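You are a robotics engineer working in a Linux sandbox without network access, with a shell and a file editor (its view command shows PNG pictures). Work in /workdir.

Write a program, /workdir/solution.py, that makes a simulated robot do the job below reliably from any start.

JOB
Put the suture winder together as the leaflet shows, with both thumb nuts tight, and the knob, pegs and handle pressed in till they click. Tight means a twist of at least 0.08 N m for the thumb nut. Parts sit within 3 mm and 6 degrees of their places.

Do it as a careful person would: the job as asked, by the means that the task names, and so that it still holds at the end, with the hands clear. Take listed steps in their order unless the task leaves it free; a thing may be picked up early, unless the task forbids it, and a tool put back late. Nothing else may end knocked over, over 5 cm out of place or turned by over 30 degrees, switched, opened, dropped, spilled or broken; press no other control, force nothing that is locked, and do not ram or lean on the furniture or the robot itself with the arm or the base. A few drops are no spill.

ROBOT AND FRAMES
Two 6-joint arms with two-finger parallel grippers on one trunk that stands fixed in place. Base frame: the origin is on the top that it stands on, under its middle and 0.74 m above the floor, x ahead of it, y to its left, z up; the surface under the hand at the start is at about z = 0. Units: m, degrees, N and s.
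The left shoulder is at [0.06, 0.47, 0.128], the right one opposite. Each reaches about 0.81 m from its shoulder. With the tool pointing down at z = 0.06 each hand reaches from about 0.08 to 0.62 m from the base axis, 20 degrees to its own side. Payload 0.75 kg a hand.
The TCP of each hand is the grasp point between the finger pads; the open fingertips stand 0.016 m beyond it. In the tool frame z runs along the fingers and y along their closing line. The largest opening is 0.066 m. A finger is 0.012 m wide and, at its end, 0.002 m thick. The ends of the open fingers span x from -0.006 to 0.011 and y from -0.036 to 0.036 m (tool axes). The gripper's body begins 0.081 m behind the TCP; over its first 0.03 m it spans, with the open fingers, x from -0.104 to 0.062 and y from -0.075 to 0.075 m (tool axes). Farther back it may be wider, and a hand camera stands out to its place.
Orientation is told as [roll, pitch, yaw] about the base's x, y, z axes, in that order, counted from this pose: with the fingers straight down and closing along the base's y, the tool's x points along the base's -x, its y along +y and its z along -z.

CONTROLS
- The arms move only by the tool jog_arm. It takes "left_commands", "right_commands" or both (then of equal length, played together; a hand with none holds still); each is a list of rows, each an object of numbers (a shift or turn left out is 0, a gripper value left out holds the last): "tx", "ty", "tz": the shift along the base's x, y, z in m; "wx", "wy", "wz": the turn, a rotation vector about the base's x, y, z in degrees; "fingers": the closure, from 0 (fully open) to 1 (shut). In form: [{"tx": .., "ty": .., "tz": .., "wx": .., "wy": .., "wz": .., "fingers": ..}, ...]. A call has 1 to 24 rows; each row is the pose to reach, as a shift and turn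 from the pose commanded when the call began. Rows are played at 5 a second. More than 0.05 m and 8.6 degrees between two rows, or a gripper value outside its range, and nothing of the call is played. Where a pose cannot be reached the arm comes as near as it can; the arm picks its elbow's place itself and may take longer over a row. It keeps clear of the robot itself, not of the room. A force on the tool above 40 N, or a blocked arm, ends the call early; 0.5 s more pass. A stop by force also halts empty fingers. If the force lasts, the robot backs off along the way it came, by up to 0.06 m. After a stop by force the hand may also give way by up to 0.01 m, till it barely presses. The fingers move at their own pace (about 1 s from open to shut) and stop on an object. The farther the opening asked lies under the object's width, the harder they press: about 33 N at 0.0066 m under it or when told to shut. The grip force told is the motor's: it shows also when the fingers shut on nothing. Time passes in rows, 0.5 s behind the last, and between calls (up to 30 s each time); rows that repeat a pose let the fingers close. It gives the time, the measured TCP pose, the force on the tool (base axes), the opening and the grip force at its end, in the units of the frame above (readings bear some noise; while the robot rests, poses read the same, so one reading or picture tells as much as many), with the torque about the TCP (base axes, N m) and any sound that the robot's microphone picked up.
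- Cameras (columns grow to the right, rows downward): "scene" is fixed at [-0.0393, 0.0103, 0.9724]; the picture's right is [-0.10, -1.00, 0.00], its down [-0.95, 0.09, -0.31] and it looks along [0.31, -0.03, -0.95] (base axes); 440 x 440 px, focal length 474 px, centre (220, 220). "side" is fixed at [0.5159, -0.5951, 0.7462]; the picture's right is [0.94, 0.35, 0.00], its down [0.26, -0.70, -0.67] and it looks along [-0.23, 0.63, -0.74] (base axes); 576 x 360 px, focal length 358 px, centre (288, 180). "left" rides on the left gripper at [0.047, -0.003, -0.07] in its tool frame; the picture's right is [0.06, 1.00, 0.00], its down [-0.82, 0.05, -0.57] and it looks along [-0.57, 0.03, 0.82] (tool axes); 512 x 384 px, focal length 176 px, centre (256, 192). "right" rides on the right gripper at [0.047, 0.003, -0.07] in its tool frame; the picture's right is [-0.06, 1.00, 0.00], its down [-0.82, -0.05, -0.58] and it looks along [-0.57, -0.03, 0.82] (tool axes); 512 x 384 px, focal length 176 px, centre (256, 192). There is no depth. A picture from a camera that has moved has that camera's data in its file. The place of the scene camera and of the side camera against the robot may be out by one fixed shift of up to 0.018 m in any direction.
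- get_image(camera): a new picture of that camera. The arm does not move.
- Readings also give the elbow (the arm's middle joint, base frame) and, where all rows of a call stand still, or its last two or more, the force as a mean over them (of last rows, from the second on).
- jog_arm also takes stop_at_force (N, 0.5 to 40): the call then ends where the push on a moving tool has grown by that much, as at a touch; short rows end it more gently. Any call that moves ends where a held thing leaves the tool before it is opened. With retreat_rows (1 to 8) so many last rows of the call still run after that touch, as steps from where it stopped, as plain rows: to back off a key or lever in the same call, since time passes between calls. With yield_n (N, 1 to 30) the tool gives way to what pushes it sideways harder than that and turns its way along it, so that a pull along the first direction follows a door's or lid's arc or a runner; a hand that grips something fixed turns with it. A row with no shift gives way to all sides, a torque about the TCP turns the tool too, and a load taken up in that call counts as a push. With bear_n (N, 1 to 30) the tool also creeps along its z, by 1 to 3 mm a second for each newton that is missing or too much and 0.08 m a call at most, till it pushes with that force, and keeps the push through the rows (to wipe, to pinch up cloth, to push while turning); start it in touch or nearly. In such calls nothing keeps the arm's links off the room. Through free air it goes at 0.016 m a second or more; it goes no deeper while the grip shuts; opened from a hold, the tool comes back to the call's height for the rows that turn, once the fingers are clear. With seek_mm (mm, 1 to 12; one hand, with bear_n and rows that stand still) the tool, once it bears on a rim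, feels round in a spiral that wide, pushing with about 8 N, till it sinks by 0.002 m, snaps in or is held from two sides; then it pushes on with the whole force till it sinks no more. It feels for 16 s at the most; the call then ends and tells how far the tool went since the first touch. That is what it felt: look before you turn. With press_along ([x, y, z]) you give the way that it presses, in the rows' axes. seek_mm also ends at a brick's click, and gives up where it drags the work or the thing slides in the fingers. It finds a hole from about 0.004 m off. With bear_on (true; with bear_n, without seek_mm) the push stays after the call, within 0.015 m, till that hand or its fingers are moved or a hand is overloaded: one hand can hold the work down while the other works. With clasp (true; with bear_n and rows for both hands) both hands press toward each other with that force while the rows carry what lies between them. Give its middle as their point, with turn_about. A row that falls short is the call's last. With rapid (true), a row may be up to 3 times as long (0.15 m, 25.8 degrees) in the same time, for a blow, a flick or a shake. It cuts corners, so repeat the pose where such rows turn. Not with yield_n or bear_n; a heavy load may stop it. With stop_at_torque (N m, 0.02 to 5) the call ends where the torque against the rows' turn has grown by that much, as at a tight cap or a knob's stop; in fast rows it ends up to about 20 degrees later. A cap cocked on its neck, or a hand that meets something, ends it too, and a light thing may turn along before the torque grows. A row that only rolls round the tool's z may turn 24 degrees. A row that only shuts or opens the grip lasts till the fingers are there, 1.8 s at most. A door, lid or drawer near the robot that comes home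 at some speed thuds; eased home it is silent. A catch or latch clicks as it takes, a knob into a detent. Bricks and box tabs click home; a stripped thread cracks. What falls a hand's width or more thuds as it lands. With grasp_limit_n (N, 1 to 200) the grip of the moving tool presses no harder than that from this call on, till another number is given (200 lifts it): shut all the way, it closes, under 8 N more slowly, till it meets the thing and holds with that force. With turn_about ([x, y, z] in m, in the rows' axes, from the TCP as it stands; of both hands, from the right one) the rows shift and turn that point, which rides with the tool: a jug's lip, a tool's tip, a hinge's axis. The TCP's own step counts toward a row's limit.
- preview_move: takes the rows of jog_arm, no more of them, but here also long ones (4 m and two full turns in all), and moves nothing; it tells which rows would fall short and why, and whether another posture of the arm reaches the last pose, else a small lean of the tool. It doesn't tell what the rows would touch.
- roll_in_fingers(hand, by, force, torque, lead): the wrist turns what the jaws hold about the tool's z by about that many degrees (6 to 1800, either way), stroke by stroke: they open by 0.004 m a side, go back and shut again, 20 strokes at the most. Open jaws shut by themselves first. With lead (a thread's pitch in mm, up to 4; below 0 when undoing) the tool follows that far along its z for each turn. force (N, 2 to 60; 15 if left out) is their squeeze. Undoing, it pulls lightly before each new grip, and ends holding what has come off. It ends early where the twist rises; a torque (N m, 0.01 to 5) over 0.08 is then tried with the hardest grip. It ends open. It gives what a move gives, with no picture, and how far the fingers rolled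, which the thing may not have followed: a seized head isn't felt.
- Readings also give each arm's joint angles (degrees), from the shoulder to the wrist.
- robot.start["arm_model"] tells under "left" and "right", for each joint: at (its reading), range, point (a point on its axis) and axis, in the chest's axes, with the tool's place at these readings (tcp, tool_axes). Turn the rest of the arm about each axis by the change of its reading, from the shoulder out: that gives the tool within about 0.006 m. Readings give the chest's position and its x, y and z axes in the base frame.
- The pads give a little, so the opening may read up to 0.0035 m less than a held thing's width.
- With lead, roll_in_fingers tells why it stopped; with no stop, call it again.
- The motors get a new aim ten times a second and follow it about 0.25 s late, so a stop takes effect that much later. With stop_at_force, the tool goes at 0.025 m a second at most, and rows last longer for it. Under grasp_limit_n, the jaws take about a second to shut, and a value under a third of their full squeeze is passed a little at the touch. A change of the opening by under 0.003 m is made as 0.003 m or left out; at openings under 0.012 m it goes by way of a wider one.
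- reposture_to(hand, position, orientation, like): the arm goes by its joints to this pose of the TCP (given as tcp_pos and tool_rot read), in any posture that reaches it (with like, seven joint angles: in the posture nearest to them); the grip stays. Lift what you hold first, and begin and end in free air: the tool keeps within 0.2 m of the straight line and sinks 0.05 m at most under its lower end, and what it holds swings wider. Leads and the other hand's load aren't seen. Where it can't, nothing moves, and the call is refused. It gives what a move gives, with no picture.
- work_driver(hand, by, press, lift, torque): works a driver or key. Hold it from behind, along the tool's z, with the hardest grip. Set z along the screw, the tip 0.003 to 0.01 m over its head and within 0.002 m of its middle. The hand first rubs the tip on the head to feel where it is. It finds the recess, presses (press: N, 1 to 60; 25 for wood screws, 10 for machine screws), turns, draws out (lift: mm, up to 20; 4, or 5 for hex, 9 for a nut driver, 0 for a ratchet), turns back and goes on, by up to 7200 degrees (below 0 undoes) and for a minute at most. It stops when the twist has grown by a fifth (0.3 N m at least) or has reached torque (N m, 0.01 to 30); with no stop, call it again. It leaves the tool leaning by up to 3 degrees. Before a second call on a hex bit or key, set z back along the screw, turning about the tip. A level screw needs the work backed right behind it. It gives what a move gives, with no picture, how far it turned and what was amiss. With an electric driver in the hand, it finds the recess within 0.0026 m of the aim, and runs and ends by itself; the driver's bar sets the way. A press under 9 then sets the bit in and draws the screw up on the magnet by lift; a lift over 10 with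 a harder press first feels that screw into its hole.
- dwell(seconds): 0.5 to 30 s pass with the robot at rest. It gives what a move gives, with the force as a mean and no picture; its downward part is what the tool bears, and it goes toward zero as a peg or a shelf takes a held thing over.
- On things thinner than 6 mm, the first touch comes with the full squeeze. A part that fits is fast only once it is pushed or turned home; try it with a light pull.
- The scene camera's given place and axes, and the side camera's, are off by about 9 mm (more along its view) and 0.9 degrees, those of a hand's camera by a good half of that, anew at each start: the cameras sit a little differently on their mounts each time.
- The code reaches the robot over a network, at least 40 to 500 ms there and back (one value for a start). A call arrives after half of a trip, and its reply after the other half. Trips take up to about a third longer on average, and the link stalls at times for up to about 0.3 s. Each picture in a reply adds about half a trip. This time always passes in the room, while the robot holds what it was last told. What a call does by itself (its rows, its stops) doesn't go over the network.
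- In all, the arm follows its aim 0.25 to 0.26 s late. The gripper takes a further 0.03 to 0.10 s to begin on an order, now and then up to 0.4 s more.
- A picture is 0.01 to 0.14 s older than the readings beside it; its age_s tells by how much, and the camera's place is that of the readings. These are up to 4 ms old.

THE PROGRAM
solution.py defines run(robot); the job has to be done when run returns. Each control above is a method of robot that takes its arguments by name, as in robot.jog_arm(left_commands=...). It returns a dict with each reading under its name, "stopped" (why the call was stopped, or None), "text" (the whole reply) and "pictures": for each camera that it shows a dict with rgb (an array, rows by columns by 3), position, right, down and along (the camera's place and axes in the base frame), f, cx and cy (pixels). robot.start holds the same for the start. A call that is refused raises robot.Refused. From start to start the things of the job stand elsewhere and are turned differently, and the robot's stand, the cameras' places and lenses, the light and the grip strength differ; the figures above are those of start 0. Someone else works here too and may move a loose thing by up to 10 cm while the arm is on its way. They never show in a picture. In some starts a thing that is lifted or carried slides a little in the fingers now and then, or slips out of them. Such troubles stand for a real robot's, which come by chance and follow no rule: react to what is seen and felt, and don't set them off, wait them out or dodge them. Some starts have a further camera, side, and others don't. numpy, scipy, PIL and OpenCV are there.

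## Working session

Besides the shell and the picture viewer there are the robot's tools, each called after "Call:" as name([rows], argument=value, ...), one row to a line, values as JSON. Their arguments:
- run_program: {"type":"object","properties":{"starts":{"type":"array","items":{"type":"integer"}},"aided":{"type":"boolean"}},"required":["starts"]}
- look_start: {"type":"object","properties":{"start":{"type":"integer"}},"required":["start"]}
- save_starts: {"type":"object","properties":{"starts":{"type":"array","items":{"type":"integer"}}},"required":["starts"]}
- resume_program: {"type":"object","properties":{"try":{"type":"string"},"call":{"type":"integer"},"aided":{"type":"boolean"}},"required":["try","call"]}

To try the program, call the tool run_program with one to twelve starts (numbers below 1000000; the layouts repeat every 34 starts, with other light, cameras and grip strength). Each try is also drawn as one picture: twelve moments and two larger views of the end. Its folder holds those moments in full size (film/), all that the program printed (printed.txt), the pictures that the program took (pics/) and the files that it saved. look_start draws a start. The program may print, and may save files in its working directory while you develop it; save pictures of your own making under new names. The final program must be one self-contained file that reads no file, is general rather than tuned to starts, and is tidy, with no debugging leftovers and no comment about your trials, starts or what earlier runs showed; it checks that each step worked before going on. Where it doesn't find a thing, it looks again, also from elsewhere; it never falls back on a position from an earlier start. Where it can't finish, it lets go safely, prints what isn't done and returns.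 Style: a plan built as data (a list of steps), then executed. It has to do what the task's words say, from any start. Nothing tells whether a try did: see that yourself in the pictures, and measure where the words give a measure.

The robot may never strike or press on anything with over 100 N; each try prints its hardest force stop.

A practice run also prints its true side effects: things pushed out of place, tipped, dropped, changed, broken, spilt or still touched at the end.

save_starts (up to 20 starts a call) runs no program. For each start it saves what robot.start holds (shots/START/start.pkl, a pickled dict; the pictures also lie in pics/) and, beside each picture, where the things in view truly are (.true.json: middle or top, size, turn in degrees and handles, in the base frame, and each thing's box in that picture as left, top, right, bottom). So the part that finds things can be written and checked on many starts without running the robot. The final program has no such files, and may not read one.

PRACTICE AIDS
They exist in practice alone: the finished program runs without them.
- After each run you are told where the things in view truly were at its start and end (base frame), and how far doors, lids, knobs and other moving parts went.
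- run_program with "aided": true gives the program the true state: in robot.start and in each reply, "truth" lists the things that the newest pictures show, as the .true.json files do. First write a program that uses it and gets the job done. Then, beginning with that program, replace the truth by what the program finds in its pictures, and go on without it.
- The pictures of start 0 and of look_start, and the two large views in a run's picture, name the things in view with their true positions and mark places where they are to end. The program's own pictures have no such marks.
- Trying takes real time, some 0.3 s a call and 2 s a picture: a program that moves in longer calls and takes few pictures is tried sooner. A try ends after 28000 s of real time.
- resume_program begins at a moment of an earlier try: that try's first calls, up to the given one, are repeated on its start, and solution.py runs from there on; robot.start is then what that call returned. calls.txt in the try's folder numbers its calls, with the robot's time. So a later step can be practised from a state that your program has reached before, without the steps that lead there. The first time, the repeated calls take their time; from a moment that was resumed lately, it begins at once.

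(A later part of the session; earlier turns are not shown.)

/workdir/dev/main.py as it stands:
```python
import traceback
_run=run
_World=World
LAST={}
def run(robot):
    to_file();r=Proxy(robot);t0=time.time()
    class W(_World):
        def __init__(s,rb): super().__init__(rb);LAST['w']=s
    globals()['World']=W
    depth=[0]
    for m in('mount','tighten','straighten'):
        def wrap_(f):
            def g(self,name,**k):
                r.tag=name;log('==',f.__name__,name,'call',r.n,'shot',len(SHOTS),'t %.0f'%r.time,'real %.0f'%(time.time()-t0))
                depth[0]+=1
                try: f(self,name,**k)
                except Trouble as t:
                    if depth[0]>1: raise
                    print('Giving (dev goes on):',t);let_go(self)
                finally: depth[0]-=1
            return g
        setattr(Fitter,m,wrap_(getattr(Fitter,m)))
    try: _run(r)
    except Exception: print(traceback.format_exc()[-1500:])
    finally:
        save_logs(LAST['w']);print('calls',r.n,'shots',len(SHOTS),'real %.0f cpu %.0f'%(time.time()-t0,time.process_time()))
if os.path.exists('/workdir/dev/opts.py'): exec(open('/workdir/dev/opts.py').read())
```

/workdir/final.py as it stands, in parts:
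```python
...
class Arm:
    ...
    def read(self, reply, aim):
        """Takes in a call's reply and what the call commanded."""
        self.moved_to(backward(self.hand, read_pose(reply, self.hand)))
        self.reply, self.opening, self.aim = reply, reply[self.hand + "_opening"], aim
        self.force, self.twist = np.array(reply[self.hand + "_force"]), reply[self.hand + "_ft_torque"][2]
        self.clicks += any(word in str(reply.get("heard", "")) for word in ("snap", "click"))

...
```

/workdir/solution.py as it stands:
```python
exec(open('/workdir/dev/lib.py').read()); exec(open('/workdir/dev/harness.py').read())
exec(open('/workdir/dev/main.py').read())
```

```bash
cd /workdir && sed -n 2160,2720p final.py
```

```text
        """
        cost, stance, lasts = np.inf, None, target.stances(GRIPS[thing.kind]) if target else []
        tilts = (tilt, *LOOKS[thing.kind].tilts, round(angle_between(thing.local[:3, 2], -EZ) / DEG))
        for tilt, gap in itertools.product(tilts, (0.0025, 0.006, 0.012)):
            for perch in self.perches(thing, tilt) if stance is None else ():
                there = self.stance_at(perch.raised(gap), thing)
                if there.cost < cost:
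                    total = there.cost + (min(perch.match(lasts, cost - there.cost)[0], 50) if lasts else 0)
                    if total < cost:
                        cost, stance, frame, drop = total, there, perch.frame, gap - 0.0045
        if stance is None:
            raise Trouble(f"there is no place to put the {thing.name} down")
        arm = stance.arm
        self.world.bring(arm, stance.hover())
        self.glance(arm)
        tool = self.tool_for(thing, frame)
        arm.slide(shifted(tool, (drop + 0.01) * EZ), 0.01)
        arm.slide(shifted(tool, drop * EZ), 0.004, learn=False)
        frame = nearest_turn(thing.kind, frame, thing.frame())
        self.back_off(arm)
        thing.put(None, frame, ON_TABLE)
        thing.ends_known = target is not None

    def first_stance(self, thing, target):
        """How to take a part for a target, and whether it must be left on the table and taken anew on the way."""
        frames = [thing.frame()]
        if thing.reversible and frames[0][2, 2] < 0.5:
            frames.append(thing.end_for_end(frames[0]))
        best, lasts = (np.inf, None, False, None), target.stances(GRIPS[thing.kind])
        onward = functools.cache(lambda: sorted(((perch.match(lasts)[0] + 2.5, perch) for perch in self.perches(thing)),
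                                                key=lambda entry: entry[0]))
        for (handicap, room), frame in itertools.product(ROOMS, frames):
            source = self.site(thing, frame, *room)
            cost, first, _ = source.match(lasts, best[0] - handicap)
            if first:
                best = (cost + handicap, first, False, frame)
            if best[0] > handicap + 3.5:
                firsts = source.stances(GRIPS[thing.kind] + SPARE_GRIPS[thing.kind] * bool(handicap))
                for further, perch in onward():
                    cost, _, first = perch.match(firsts, best[0] - handicap - further if further < np.inf else 0)
                    if first:
                        best = (cost + handicap + further, first, True, frame)
        _, first, detour, frame = best
        if first is None:
            raise Trouble(f"no hand can take the {thing.name} from where it lies to its place")
        if frame is not frames[0]:
            thing.put(thing.parent, frame, AT_REST)
        return first, detour

    def fetch(self, thing, target):
        """Takes a part and gives the stance in which it comes to the target."""
        for _ in range(4):
            detour = False
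            if not isinstance(thing.parent, Arm):
                thing.letdowns.append(thing.middle())
                first, detour = self.first_stance(thing, target)
                self.pick_up(thing, first)
                thing.letdowns.clear()
            last = self.stance_at(target, thing)
            if not detour and last.cost < 12:
                return last
            self.put_down(thing, target)
            self.eyes.locate(thing)
        raise Trouble(f"no hand can bring the {thing.name} to its place")


# ---------------------------------------------------------------- fitting parts

@dataclass(frozen=True, eq=False)
class Seat:
    """Where a part belongs, in the axes of the thing that takes it; its way there from the first touch; and how
    much of that way is left when it has slid as far as it goes without force."""
    host: str
    frame: np.ndarray
    stroke: np.ndarray
    left: float


def seat(host, place, stroke, left=0.0, rotation=np.eye(3)):
    return Seat(host, at_mm(*place, rotation), np.array(stroke) * MM, left * MM)


SEATS = {
    "reel": seat("base", (CHEEKS[0] - 10.5, CHEEKS[1], 60), (0, 0, -65), 1, ry(90 * DEG)),
    "axle": seat("base", (CHEEKS[0] - CHEEK_FACE + 53, *CHEEKS[1:]), (53, 0, 0), 0, ry(-90 * DEG)),
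    "knob": seat("base", (CHEEKS[0] + CHEEK_FACE + 0.9, *CHEEKS[1:]), (-15, 0, 0), 2.5, ry(90 * DEG)),
    "roller": seat("base", (*POST, 52), (0, 0, -26), 1),
    "winding wheel": seat("base", (*STUDS[0], 18), (0, 0, -39.7), 1),
    "crank wheel": seat("base", (*STUDS[1], 18), (0, 0, -39.7), 1),
    "first nut": seat("base", (*STUDS[0], 46.7), (0, 0, -11), 6),
    "second nut": seat("base", (*STUDS[1], 46.7), (0, 0, -11), 6),
    "handle": seat("crank wheel", (HANDLE_CIRCLE, 0, 3), (0, 0, -10), 2.5),
    "first peg": seat("winding wheel", (PEG_CIRCLE, 0, 3), (0, 0, -10), 3.5),
    "second peg": seat("winding wheel", (-PEG_CIRCLE, 0, 3), (0, 0, -10), 3.5),
}
TRIES = 9
PECKS = np.mgrid[-5:5.1:0.5, -5:5.1:0.5, 0:1].reshape(3, -1).T * MM
PITCH, TIGHT = 1 * MM, 0.125


class Fitter(Hands):
    def __init__(self, world):
        super().__init__(world)
        self.alarms = 0
        for name, place in SEATS.items():
            self.things[name].seat = place

    def home(self, thing):
        """A part's place and its stroke, in the robot's axes."""
        host = self.things[thing.seat.host].frame()
        return host @ thing.seat.frame, host[:3, :3] @ thing.seat.stroke

    def home_site(self, thing):
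        frame, stroke = self.home(thing)
        return self.site(thing, frame, 2.5 * MM, -stroke - HOVER * unit(stroke))

    def progress(self, thing):
        """How far a part is short of its place along the stroke, and how far its leading end is off to the side."""
        frame, stroke = self.home(thing)
        off = frame[:3, 3] - thing.frame()[:3, 3]
        short = off @ unit(stroke)
        return short, norm(off - short * unit(stroke))

    def engaged(self, thing):
        (frame, stroke), (short, aside) = self.home(thing), self.progress(thing)
        lean = angle_between(frame[:3, 2], thing.frame()[:3, 2])
        aside /= 2 if isinstance(thing.parent, Arm) else 1
        return -0.006 < short < norm(stroke) - 0.002 and aside < 0.0045 and min(lean, np.pi - lean) < 12 * DEG

    def seated(self, thing):
        frame, seat = self.home(thing)[0], thing.seat
        twist = norm(difference(nearest_turn(thing.kind, frame, thing.frame()), thing.frame())[3:])
        return (self.engaged(thing) and self.progress(thing)[0] < seat.left + 0.0045
                and (thing.kind not in KEY_HOLES or twist < 5 * DEG))

    def fix(self, thing):
        """Takes a part to be in its place for good."""
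        frame = self.home(thing)[0]
        if thing.kind in KEY_HOLES:
            frame = pose(frame[:3, 3], rz(heading(thing.frame()[:3, 0])))
        thing.put(self.things[thing.seat.host], frame, spread_of(0.3, (0.2, 0.2, 2)))

    def clicks(self):
        return sum(arm.clicks for arm in self.arms)

    def line_up(self, thing, offset=0.0):
        """Brings the held part before its stroke unless it is on its way; gives the tool's pose at the stroke's end.

        The base may be hard to make out from there, so it is only taken to have moved twice for each part.
        """
        arm, host = thing.parent, self.things[thing.seat.host]
        if self.engaged(thing):
            return shifted(arm.frame(), self.progress(thing)[0] * unit(self.home(thing)[1]))
        for gap in (0.007, 0.002):
            shot, landmarks = self.glance(arm)
            seen = host.kind in KEY_HOLES and self.world.track(shot, host, spread_of(0.1, (0.05, 0.05, 2)))
            if self.alarms < 2 and not (seen or self.things["base"] in landmarks) and "base" in self.eyes.moved(shot):
                self.alarms += 1
                raise Trouble("the base isn't where it was seen")
            frame, stroke = self.home(thing)
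            last_tool = shifted(self.tool_for(thing, frame), offset)
            arm.slide(shifted(last_tool, -stroke - gap * unit(stroke)), 0.005, 0.0015 if gap < 0.005 else np.inf)
        return last_tool

    def feed(self, thing, last_tool, rim=np.inf):
        """Slides the held part along its stroke as far as it goes without force; False if it sticks before.

        While it is more than `rim` short of its place, it isn't urged on.
        """
        arm, way, left = thing.parent, unit(self.home(thing)[1]), thing.seat.left
        short, heard, stalls, steer = self.progress(thing)[0], self.clicks(), 0, np.zeros(3)
        while short > left - 0.002 and self.clicks() == heard:
            goal = max(short - 0.005, left - 0.004) - (0, 0.002, 0.001, 0.003)[stalls]
            arm.slide(shifted(last_tool, steer - goal * way), 0.0025, learn=False)
            before, short = short, self.progress(thing)[0]
            stalls = 0 if before - short > 0.25 * (before - goal) else stalls + 1
            firm = stalls > 1 or (stalls and arm.force[2] > 9)
            if stalls > 3 or (firm and not left + 0.003 < short < rim):
                return short < left + 0.003
            astray = (last_tool @ thing.local - thing.frame())[:3, 3]
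            steer = (0.7 * steer + 0.6 * (astray - way * (astray @ way))).clip(-0.002, 0.002)
        return True

    def seek(self, thing):
        """Lets the hand feel gently round for the hole and push on."""
        arm = thing.parent
        arm.act("jog_arm", bear_n=8, seek_mm=4, press_along=unit(self.home(thing)[1]).tolist(),
                **{arm.hand + "_commands": [{"tx": 0}] * 2})
        thing.loosen(PUSHED)

    def slide_in(self, thing):
        """Slides the held part on its way; where it sticks, the hand feels for the hole."""
        arm, heard, last_tool = thing.parent, self.clicks(), self.line_up(thing)
        for _ in range(2):
            if self.feed(thing, last_tool):
                return
            self.glance(arm)
            if self.progress(thing)[0] < thing.seat.left + 0.002:
                return
            self.seek(thing)
            self.glance(arm)
            if self.clicks() > heard:
                return
            if not self.engaged(thing):
                break
            last_tool = self.tool_for(thing, self.home(thing)[0])
        if not (self.engaged(thing) and self.feed(thing, last_tool)):
            raise Trouble(f"the {thing.name} sticks")

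    def push_until_click(self, thing, aims_for, most_travel):
        """Pushes the held part ever harder, with the aims that a function gives for a force; whether it clicks."""
        heard, start = self.clicks(), self.progress(thing)[0]
        for force in range(4, 29, 4):
            goals = aims_for(force * unit(self.home(thing)[1]), start - self.progress(thing)[0])
            stopped = jog_together({arm: np.linspace(arm.aim, goal, 4)[[1, 2, 3, 3]] for arm, goal in goals.items()},
                                   pushing=True)
            short, aside = self.progress(thing)
            astray = short < -0.005 or aside > 0.012 or start - short > most_travel
            if self.clicks() > heard or stopped or astray or norm(thing.parent.force) > 36:
                break
        jog_together({arm: np.linspace(arm.aim, arm.eased(), 3)[1:] for arm in goals})
        return self.clicks() > heard

    def press(self, thing):
        """Presses the held part on along its stroke; whether it clicks."""
        arm, tool, point = thing.parent, thing.parent.frame(), thing.middle()

        def aims_for(force, travel):
            ahead = shifted(tool, (min(travel, 0.004) + 0.0015) * unit(force))
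            return {arm: arm.leaning(ahead, unit(force)) + arm.give(force, point)}
        return self.push_until_click(thing, aims_for, 0.0065)

    def clamp(self, thing):
        """Presses the held part against what the other hand holds; whether it clicks.

        No allowance is made for the joints' friction, since in a level push it would read as an overload.
        """
        arm, point, rests = thing.parent, thing.middle(), {arm: arm.still() for arm in self.arms}

        def aims_for(force, _):
            return {one: rests[one] + one.give(force if one is arm else -force, point) for one in self.arms}
        return self.push_until_click(thing, aims_for, 0.012)

    def click_in(self, thing, target):
        """Presses a pin into its hole in a wheel; whether it clicks.

        Where it lands beside the hole, the touch tells how far it stands out of the fingers; it is lifted and set
        down where the hole is then most likely to be. If it jams in the hole, it is let go and taken anew.
        """
        heard, steer, stroke = self.clicks(), np.zeros(3), norm(thing.seat.stroke)
        chances = np.exp(-0.5 * (norm_of(PECKS) / 0.002) ** 2)
        for _ in range(14):
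            arm, aim = thing.parent, PECKS[chances.argmax()] * (not self.engaged(thing))
            deep = self.feed(thing, self.line_up(thing, aim + steer), stroke - 0.002)
            if self.clicks() > heard or (deep and self.press(thing)):
                thing.put(arm, shifted(thing.frame(), -aim), IN_FINGERS)
                return True
            if deep:
                self.back_off(arm)
                thing.put(None, shifted(self.home(thing)[0], thing.seat.left * EZ), 0.2 * AT_REST)
                self.grasp_engaged(thing, target)
                continue
            landed = (thing.frame() - self.home(thing)[0])[:3, 3]
            thing.put(arm, shifted(thing.frame(), (stroke - landed[2]) * EZ), TOUCHED)
            arm.slide(shifted(arm.frame(), 0.009 * EZ), 0.005, learn=False)
            chances *= 1 - 0.85 * np.exp(-(norm_of((PECKS - landed)[:, :2]) / 0.0015) ** 2)
            steer = (steer + 0.4 * (aim - landed) * [1, 1, 0]).clip(-0.0015, 0.0015)
        return False

    def square_up(self, thing):
        """Turns a wheel to stand as the leaflet shows it, by the held pin that is pressed into it."""
        arm, wheel = thing.parent, self.things[thing.seat.host]
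        wanted = nearest_turn(wheel.kind, self.home(wheel)[0], wheel.frame())
        self.glance(arm)
        angle = wrap(heading(thing.seat.frame[:3, 3]) - heading(carry(inverse(wanted), thing.frame()[:3, 3])))
        if abs(angle) > 1.5 * DEG:
            swings = wanted @ pose(rotation=rz(np.linspace(0, angle, 6)[1:])) @ inverse(wanted)
            arm.follow(backward(arm.hand, swings @ arm.frame()), 0.003, learn=False)
        wheel.put(wheel.parent, wanted, spread_of(0.3, (0.2, 0.2, 3)))

    def bracing(self, thing, backed):
        """The stance in which one hand backs a part, and the site at which the other presses the thing onto it."""
        heads = self.site(backed, backed.frame(), 4 * MM, 0.035).stances(GRIPS[backed.kind])
        source, options = self.site(thing, thing.frame(), *ROOMY), []
        for arm in self.arms:
            for back in [back for back in heads if back.arm is arm.partner][:5]:
                target = self.home_site(thing)
                target.obstacles = {arm: self.world.obstacles(arm, [thing], backward(back.arm.hand, back.tool))}
                if lasts := target.stances(GRIPS[thing.kind]):
                    direct = self.stance_at(target, thing).cost if thing.parent in self.arms else source.match(lasts)[0]
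                    options.append((back.cost + min(lasts[0].cost + 4, direct), back, target))
        cost, back, target = min(options, key=lambda option: option[0], default=(np.inf, None, None))
        if cost == np.inf:
            raise Trouble(f"the hands can't get at both ends of the {backed.name}")
        return back, target

    def grasp_engaged(self, thing, target):
        """Takes hold of a part that is already on its way in."""
        lasts = Site(thing.kind, target.frame, target.obstacles, 2.5 * MM, 0.0).stances(GRIPS[thing.kind])
        matches = {handicap: Site(thing.kind, thing.frame(), target.obstacles, *room).match(lasts)
                   for handicap, room in ROOMS}
        first = matches[min(matches, key=lambda handicap: handicap + matches[handicap][0])][1]
        if first is None:
            raise Trouble(f"no hand can get at the {thing.name}")
        self.take(thing, first, fitted=True)

    def attempt(self, thing, clicks, backed):
        back, target = self.bracing(thing, backed) if backed else (None, self.home_site(thing))
        if self.engaged(thing) and not isinstance(thing.parent, Arm):
            self.grasp_engaged(thing, target)
        else:
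            stance = self.fetch(thing, target)
            self.world.bring(stance.arm, stance.hover())
        if back:
            self.world.travel(back.arm, back.hover(), back.opening)
            self.reach(backed, back, fitted=True)
            self.close(backed, back)
        if thing.seat.host in KEY_HOLES:
            clicked = self.click_in(thing, target)
        else:
            heard = self.clicks()
            self.slide_in(thing)
            clicked = clicks and (self.clicks() > heard or self.clamp(thing))
        if clicks and not clicked:
            raise Trouble(f"the {thing.name} doesn't click")
        arm = thing.parent
        if thing.seat.host in KEY_HOLES:
            self.square_up(thing)
        if thing.kind in KEY_HOLES:
            self.glance(arm)
            turned = nearest_turn(thing.kind, self.home(thing)[0], thing.frame())
            arm.slide(pose(thing.frame()[:3, 3], turned[:3, :3]) @ inverse(thing.local), learn=False)
        self.back_off(arm)
        if back:
            self.back_off(back.arm)
        return self.world.track(self.glance(arm)[0], thing, AT_REST)

    def recover(self, thing, clicked):
        """Gets the hands clear after a mishap; a part that is still held stays in the hand unless it has clicked."""
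        for arm in self.arms:
            if arm.held and clicked:
                self.back_off(arm)
            elif arm.held and self.progress(thing)[1] < 0.02:
                stroke = self.home(thing)[1]
                out = norm(stroke) + HOVER - self.progress(thing)[0]
                arm.slide(shifted(arm.frame(), -max(out, 0.002) * unit(stroke)), 0.005, learn=False)
            elif not arm.held and arm.frame()[2, 3] < 0.17:
                self.back_off(arm)

    def excuse(self, thing, trouble, clicked=False):
        """Tells of a mishap and gets clear of it."""
        print(f"Mishap with the {thing.name}: {trouble}.")
        try:
            self.recover(thing, clicked)
        except Trouble as further:
            print(f"And then: {further}.")

    def mount(self, name, clicks=False, backed=None):
        """Puts a part in its place, trying again after mishaps; every other time with a new grip."""
        thing, heard, seen, self.alarms = self.things[name], self.clicks(), False, 0
        for number in range(TRIES):
            try:
                if isinstance(thing.parent, Arm) and number % 2 == 0 and thing.kind != "peg":
                    self.put_down(thing)
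                    self.eyes.locate(self.things["base"])
                clicked = clicks and self.clicks() > heard
                if not clicked and thing.seat.host in KEY_HOLES:
                    self.eyes.find_holes(self.things[thing.seat.host])
                if not (seen or clicked or isinstance(thing.parent, Arm)):
                    frame, stroke = self.home(thing)
                    self.eyes.locate(thing, [shifted(frame, -share * stroke) for share in (0.1, 0.55)] * bool(number))
                if clicked or (not clicks and not isinstance(thing.parent, Arm) and self.seated(thing)):
                    return self.fix(thing)
                seen = self.attempt(thing, clicks, self.things.get(backed)) and self.seated(thing)
            except Trouble as trouble:
                self.excuse(thing, trouble, clicks and self.clicks() > heard)
                seen = False
        raise Trouble(f"the {name} won't go into its place")

    def straighten(self, name, by):
        """Looks how a wheel is turned now that its pins are in; while it is askew, turns it by one of them."""
        wheel, pin = self.things[name], self.things[by]
        for allowed in (2.5, 3, 3.5, 4, 5):
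            self.eyes.find_pins(wheel)
            wanted = nearest_turn(wheel.kind, self.home(wheel)[0], wheel.frame())
            if abs(difference(wheel.frame(), wanted)[5]) < allowed * DEG:
                return
            try:
                self.grasp_engaged(pin, self.home_site(pin))
                self.square_up(pin)
                self.back_off(pin.parent)
            except Trouble as trouble:
                self.excuse(pin, trouble, clicked=True)
            self.fix(pin)
        raise Trouble(f"the {name} won't stand straight")

    def screwing(self, nut):
        """A stance over a nut, as upright as can be, and the span through which the last joint can turn there."""
        site, options = self.site(nut, nut.frame(), 5 * MM, 0.025), []
        rolls = np.linspace(LOWEST[5], HIGHEST[5], 85)[2:-5]
        for arm, (tilt, grip) in itertools.product(self.arms, SCREWING.items()):
            if (stance := site.best(arm, grip)).cost < np.inf:
                posture = backward(arm.hand, stance.tool)
                balls = arm_balls(arm.hand, np.c_[np.tile(posture[:5], (len(rolls), 1)), rolls], BODY_BALLS)
                free = (site.obstacles[arm].gaps(*balls) > 6 * MM) & (abs(tilt * np.sin(rolls - posture[5])) < 4.5)
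                span = max((list(run) for fits, run in itertools.groupby(range(len(rolls)), free.__getitem__) if fits),
                           key=len, default=[0])
                if len(span) > 6:
                    options.append((stance.cost + 16 / len(span) + abs(tilt) / 8, stance, *rolls[span][[0, -1]]))
        if not options:
            raise Trouble(f"no hand has room to turn the {nut.name}")
        _, stance, first, last = min(options, key=lambda option: option[0])
        return stance, first, last

    def gauge(self, nut, arm):
        """Looks how high a nut is on its stud; if that can't be made out, takes it to be at the thread's start."""
        nut.put(self.things["base"], shifted(self.home(nut)[0], 0.003 * EZ), spread_of((0.3, 0.3, 4), 0.3))
        seen = self.world.measure(self.glance(arm)[0], nut)
        return self.progress(nut)[0] if seen else nut.seat.left

    def round_nut(self, nut, stance, height):
        """Centres the open fingers on a nut that is some way up its stud."""
        arm = stance.arm
        rotation = align(arm.frame()[:3, 2], stance.tool[:3, 2]) @ arm.frame()[:3, :3]
        middle = self.home(nut)[0][:3, 3] + (7.5 * MM + max(height, 0.001)) * EZ
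        tool = pose(middle - rotation @ NUT_MIDDLE, rotation)
        if norm(difference(tool, arm.frame())[:3]) > 1.5 * MM:
            arm.slide(tool, 0.008, 1.5 * MM)

    def firm(self, arm):
        """Turns on by a few degrees; whether the twist holds at well over what is asked for."""
        twists = []
        for _ in range(5):
            arm.roll(2.5 * DEG)
            twists.append(arm.twist)
            if sum(twist > TIGHT for twist in twists) == 2:
                return True
        return False

    def stroke(self, nut, stance, angle, step):
        """Turns a gripped nut by an angle, or till the twist rises; whether it is tight then."""
        arm, parts = stance.arm, int(np.ceil(angle / min(165 * DEG, 15 * step)))
        for _ in range(parts):
            stopped = arm.roll(angle / parts, step, stop_at_torque=0.08)
            if arm.opening < 0.8 * stance.grip.width:
                raise Trouble(f"the fingers slid off the {nut.name}")
            if stopped or arm.twist > 0.8 * TIGHT:
                return self.firm(arm)
        return False

    def spin_down(self, nut, stance, first, last):
        """Turns a nut stroke by stroke; whether it gets tight by the time that it must be down."""
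        arm = stance.arm
        height = self.gauge(nut, arm)
        while height > -0.003:
            arm.roll(first - arm.posture()[5])
            self.round_nut(nut, stance, height)
            self.close(nut, stance)
            tight = self.stroke(nut, stance, last - first, (20 if height > 0.0023 else 7) * DEG)
            height -= PITCH * max(arm.posture()[5] - first, 0.3 * (last - first)) / (2 * np.pi)
            arm.set_fingers(stance.opening)
            if tight and height > 0.0025:
                raise Trouble(f"the {nut.name} jams before it is down")
            if tight:
                return True
        return False

    def restart(self, nut, stance):
        """Lifts a nut that has slid past the start of the thread and lowers it till it catches."""
        arm = stance.arm
        height = self.gauge(nut, arm)
        self.round_nut(nut, stance, height)
        self.close(nut, stance)
        nut.put(arm, nut.frame(), IN_FINGERS)
        arm.held, arm.held_width = nut, stance.grip.width
        arm.slide(shifted(arm.frame(), (nut.seat.left + 0.002 - height) * EZ), 0.003, 0.0015, learn=False)
        self.slide_in(nut)
        arm.release()
        arm.set_fingers(stance.opening)

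    def screw(self, nut):
        """Screws down a nut that sits on its stud; False if it turns without ever getting tight."""
        stance, first, last = self.screwing(nut)
        arm = stance.arm
        self.world.bring(arm, stance.hover(), stance.opening)
        self.round_nut(nut, stance, self.gauge(nut, arm) + 0.014)
        tight = self.spin_down(nut, stance, first, last)
        if not tight:
            self.restart(nut, stance)
            tight = self.spin_down(nut, stance, first, last)
        self.back_off(arm)
        return tight

    def tighten(self, name):
        """Screws a nut down till it is tight, trying again after mishaps.

        Its faces look alike, so if its thread doesn't catch, it is put on again the other way up.
        """
        nut = self.things[name]
        for number in range(TRIES):
            try:
                if number:
                    self.eyes.locate(self.things["base"])
                    self.mount(name)
                if self.screw(nut):
                    return self.fix(nut)
                print(f"Mishap with the {name}: its thread doesn't catch.")
                nut.put(None, nut.end_for_end(self.home(nut)[0]), AT_REST)
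                nut.reversible = False
            except Trouble as trouble:
                self.excuse(nut, trouble)
        raise Trouble(f"the {name} won't get tight")


# ---------------------------------------------------------------- the plan

# The leaflet's steps in order, then a check of the wheels: what is done, to which part, and how.
PLAN = (
    ("mount", "reel", {}),
    ("mount", "axle", {}),
    ("mount", "knob", {"clicks": True, "backed": "axle"}),
    ("mount", "roller", {}),
    ("mount", "winding wheel", {}),
    ("mount", "crank wheel", {}),
    ("mount", "first nut", {}),
    ("tighten", "first nut", {}),
    ("mount", "second nut", {}),
    ("tighten", "second nut", {}),
    ("mount", "handle", {"clicks": True}),
    ("mount", "first peg", {"clicks": True}),
    ("mount", "second peg", {"clicks": True}),
    ("straighten", "winding wheel", {"by": "second peg"}),
    ("straighten", "crank wheel", {"by": "handle"}),
)


def let_go(fitter):
    """Sets down whatever is still held, a peg on its end, and takes both hands clear."""
    moves = [(arm, functools.partial(fitter.put_down, arm.held, tilt=0 if arm.held.kind == "peg" else None))
             for arm in fitter.arms if arm.held]
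    moves += [(arm, functools.partial(fitter.world.park, arm)) for arm in fitter.arms]
    for arm, move in moves:
        try:
            move()
        except (Trouble, ValueError) as trouble:
            print(f"The {arm.hand} hand isn't clear: {trouble}.")


def run(robot):
    fitter, to_do = Fitter(World(robot)), list(PLAN)
    try:
        fitter.eyes.look_round()
        while to_do:
            action, name, options = to_do[0]
            getattr(fitter, action)(name, **options)
            print(f"Done: {action} the {name}.")
            to_do.pop(0)
    except (Trouble, ValueError) as trouble:
        print(f"Giving up: {trouble}.")
        print("Not done: " + ", ".join(f"{action} the {name}" for action, name, _ in to_do) + ".")
    let_go(fitter)
```

```bash
cd /workdir && cp final.py solution.py && python3 -c "import ast;ast.parse(open('solution.py').read())" && md5sum final.py solution.py
```

```text
f5773b7a1f159aa6f35574cb81767230  final.py
f5773b7a1f159aa6f35574cb81767230  solution.py
```

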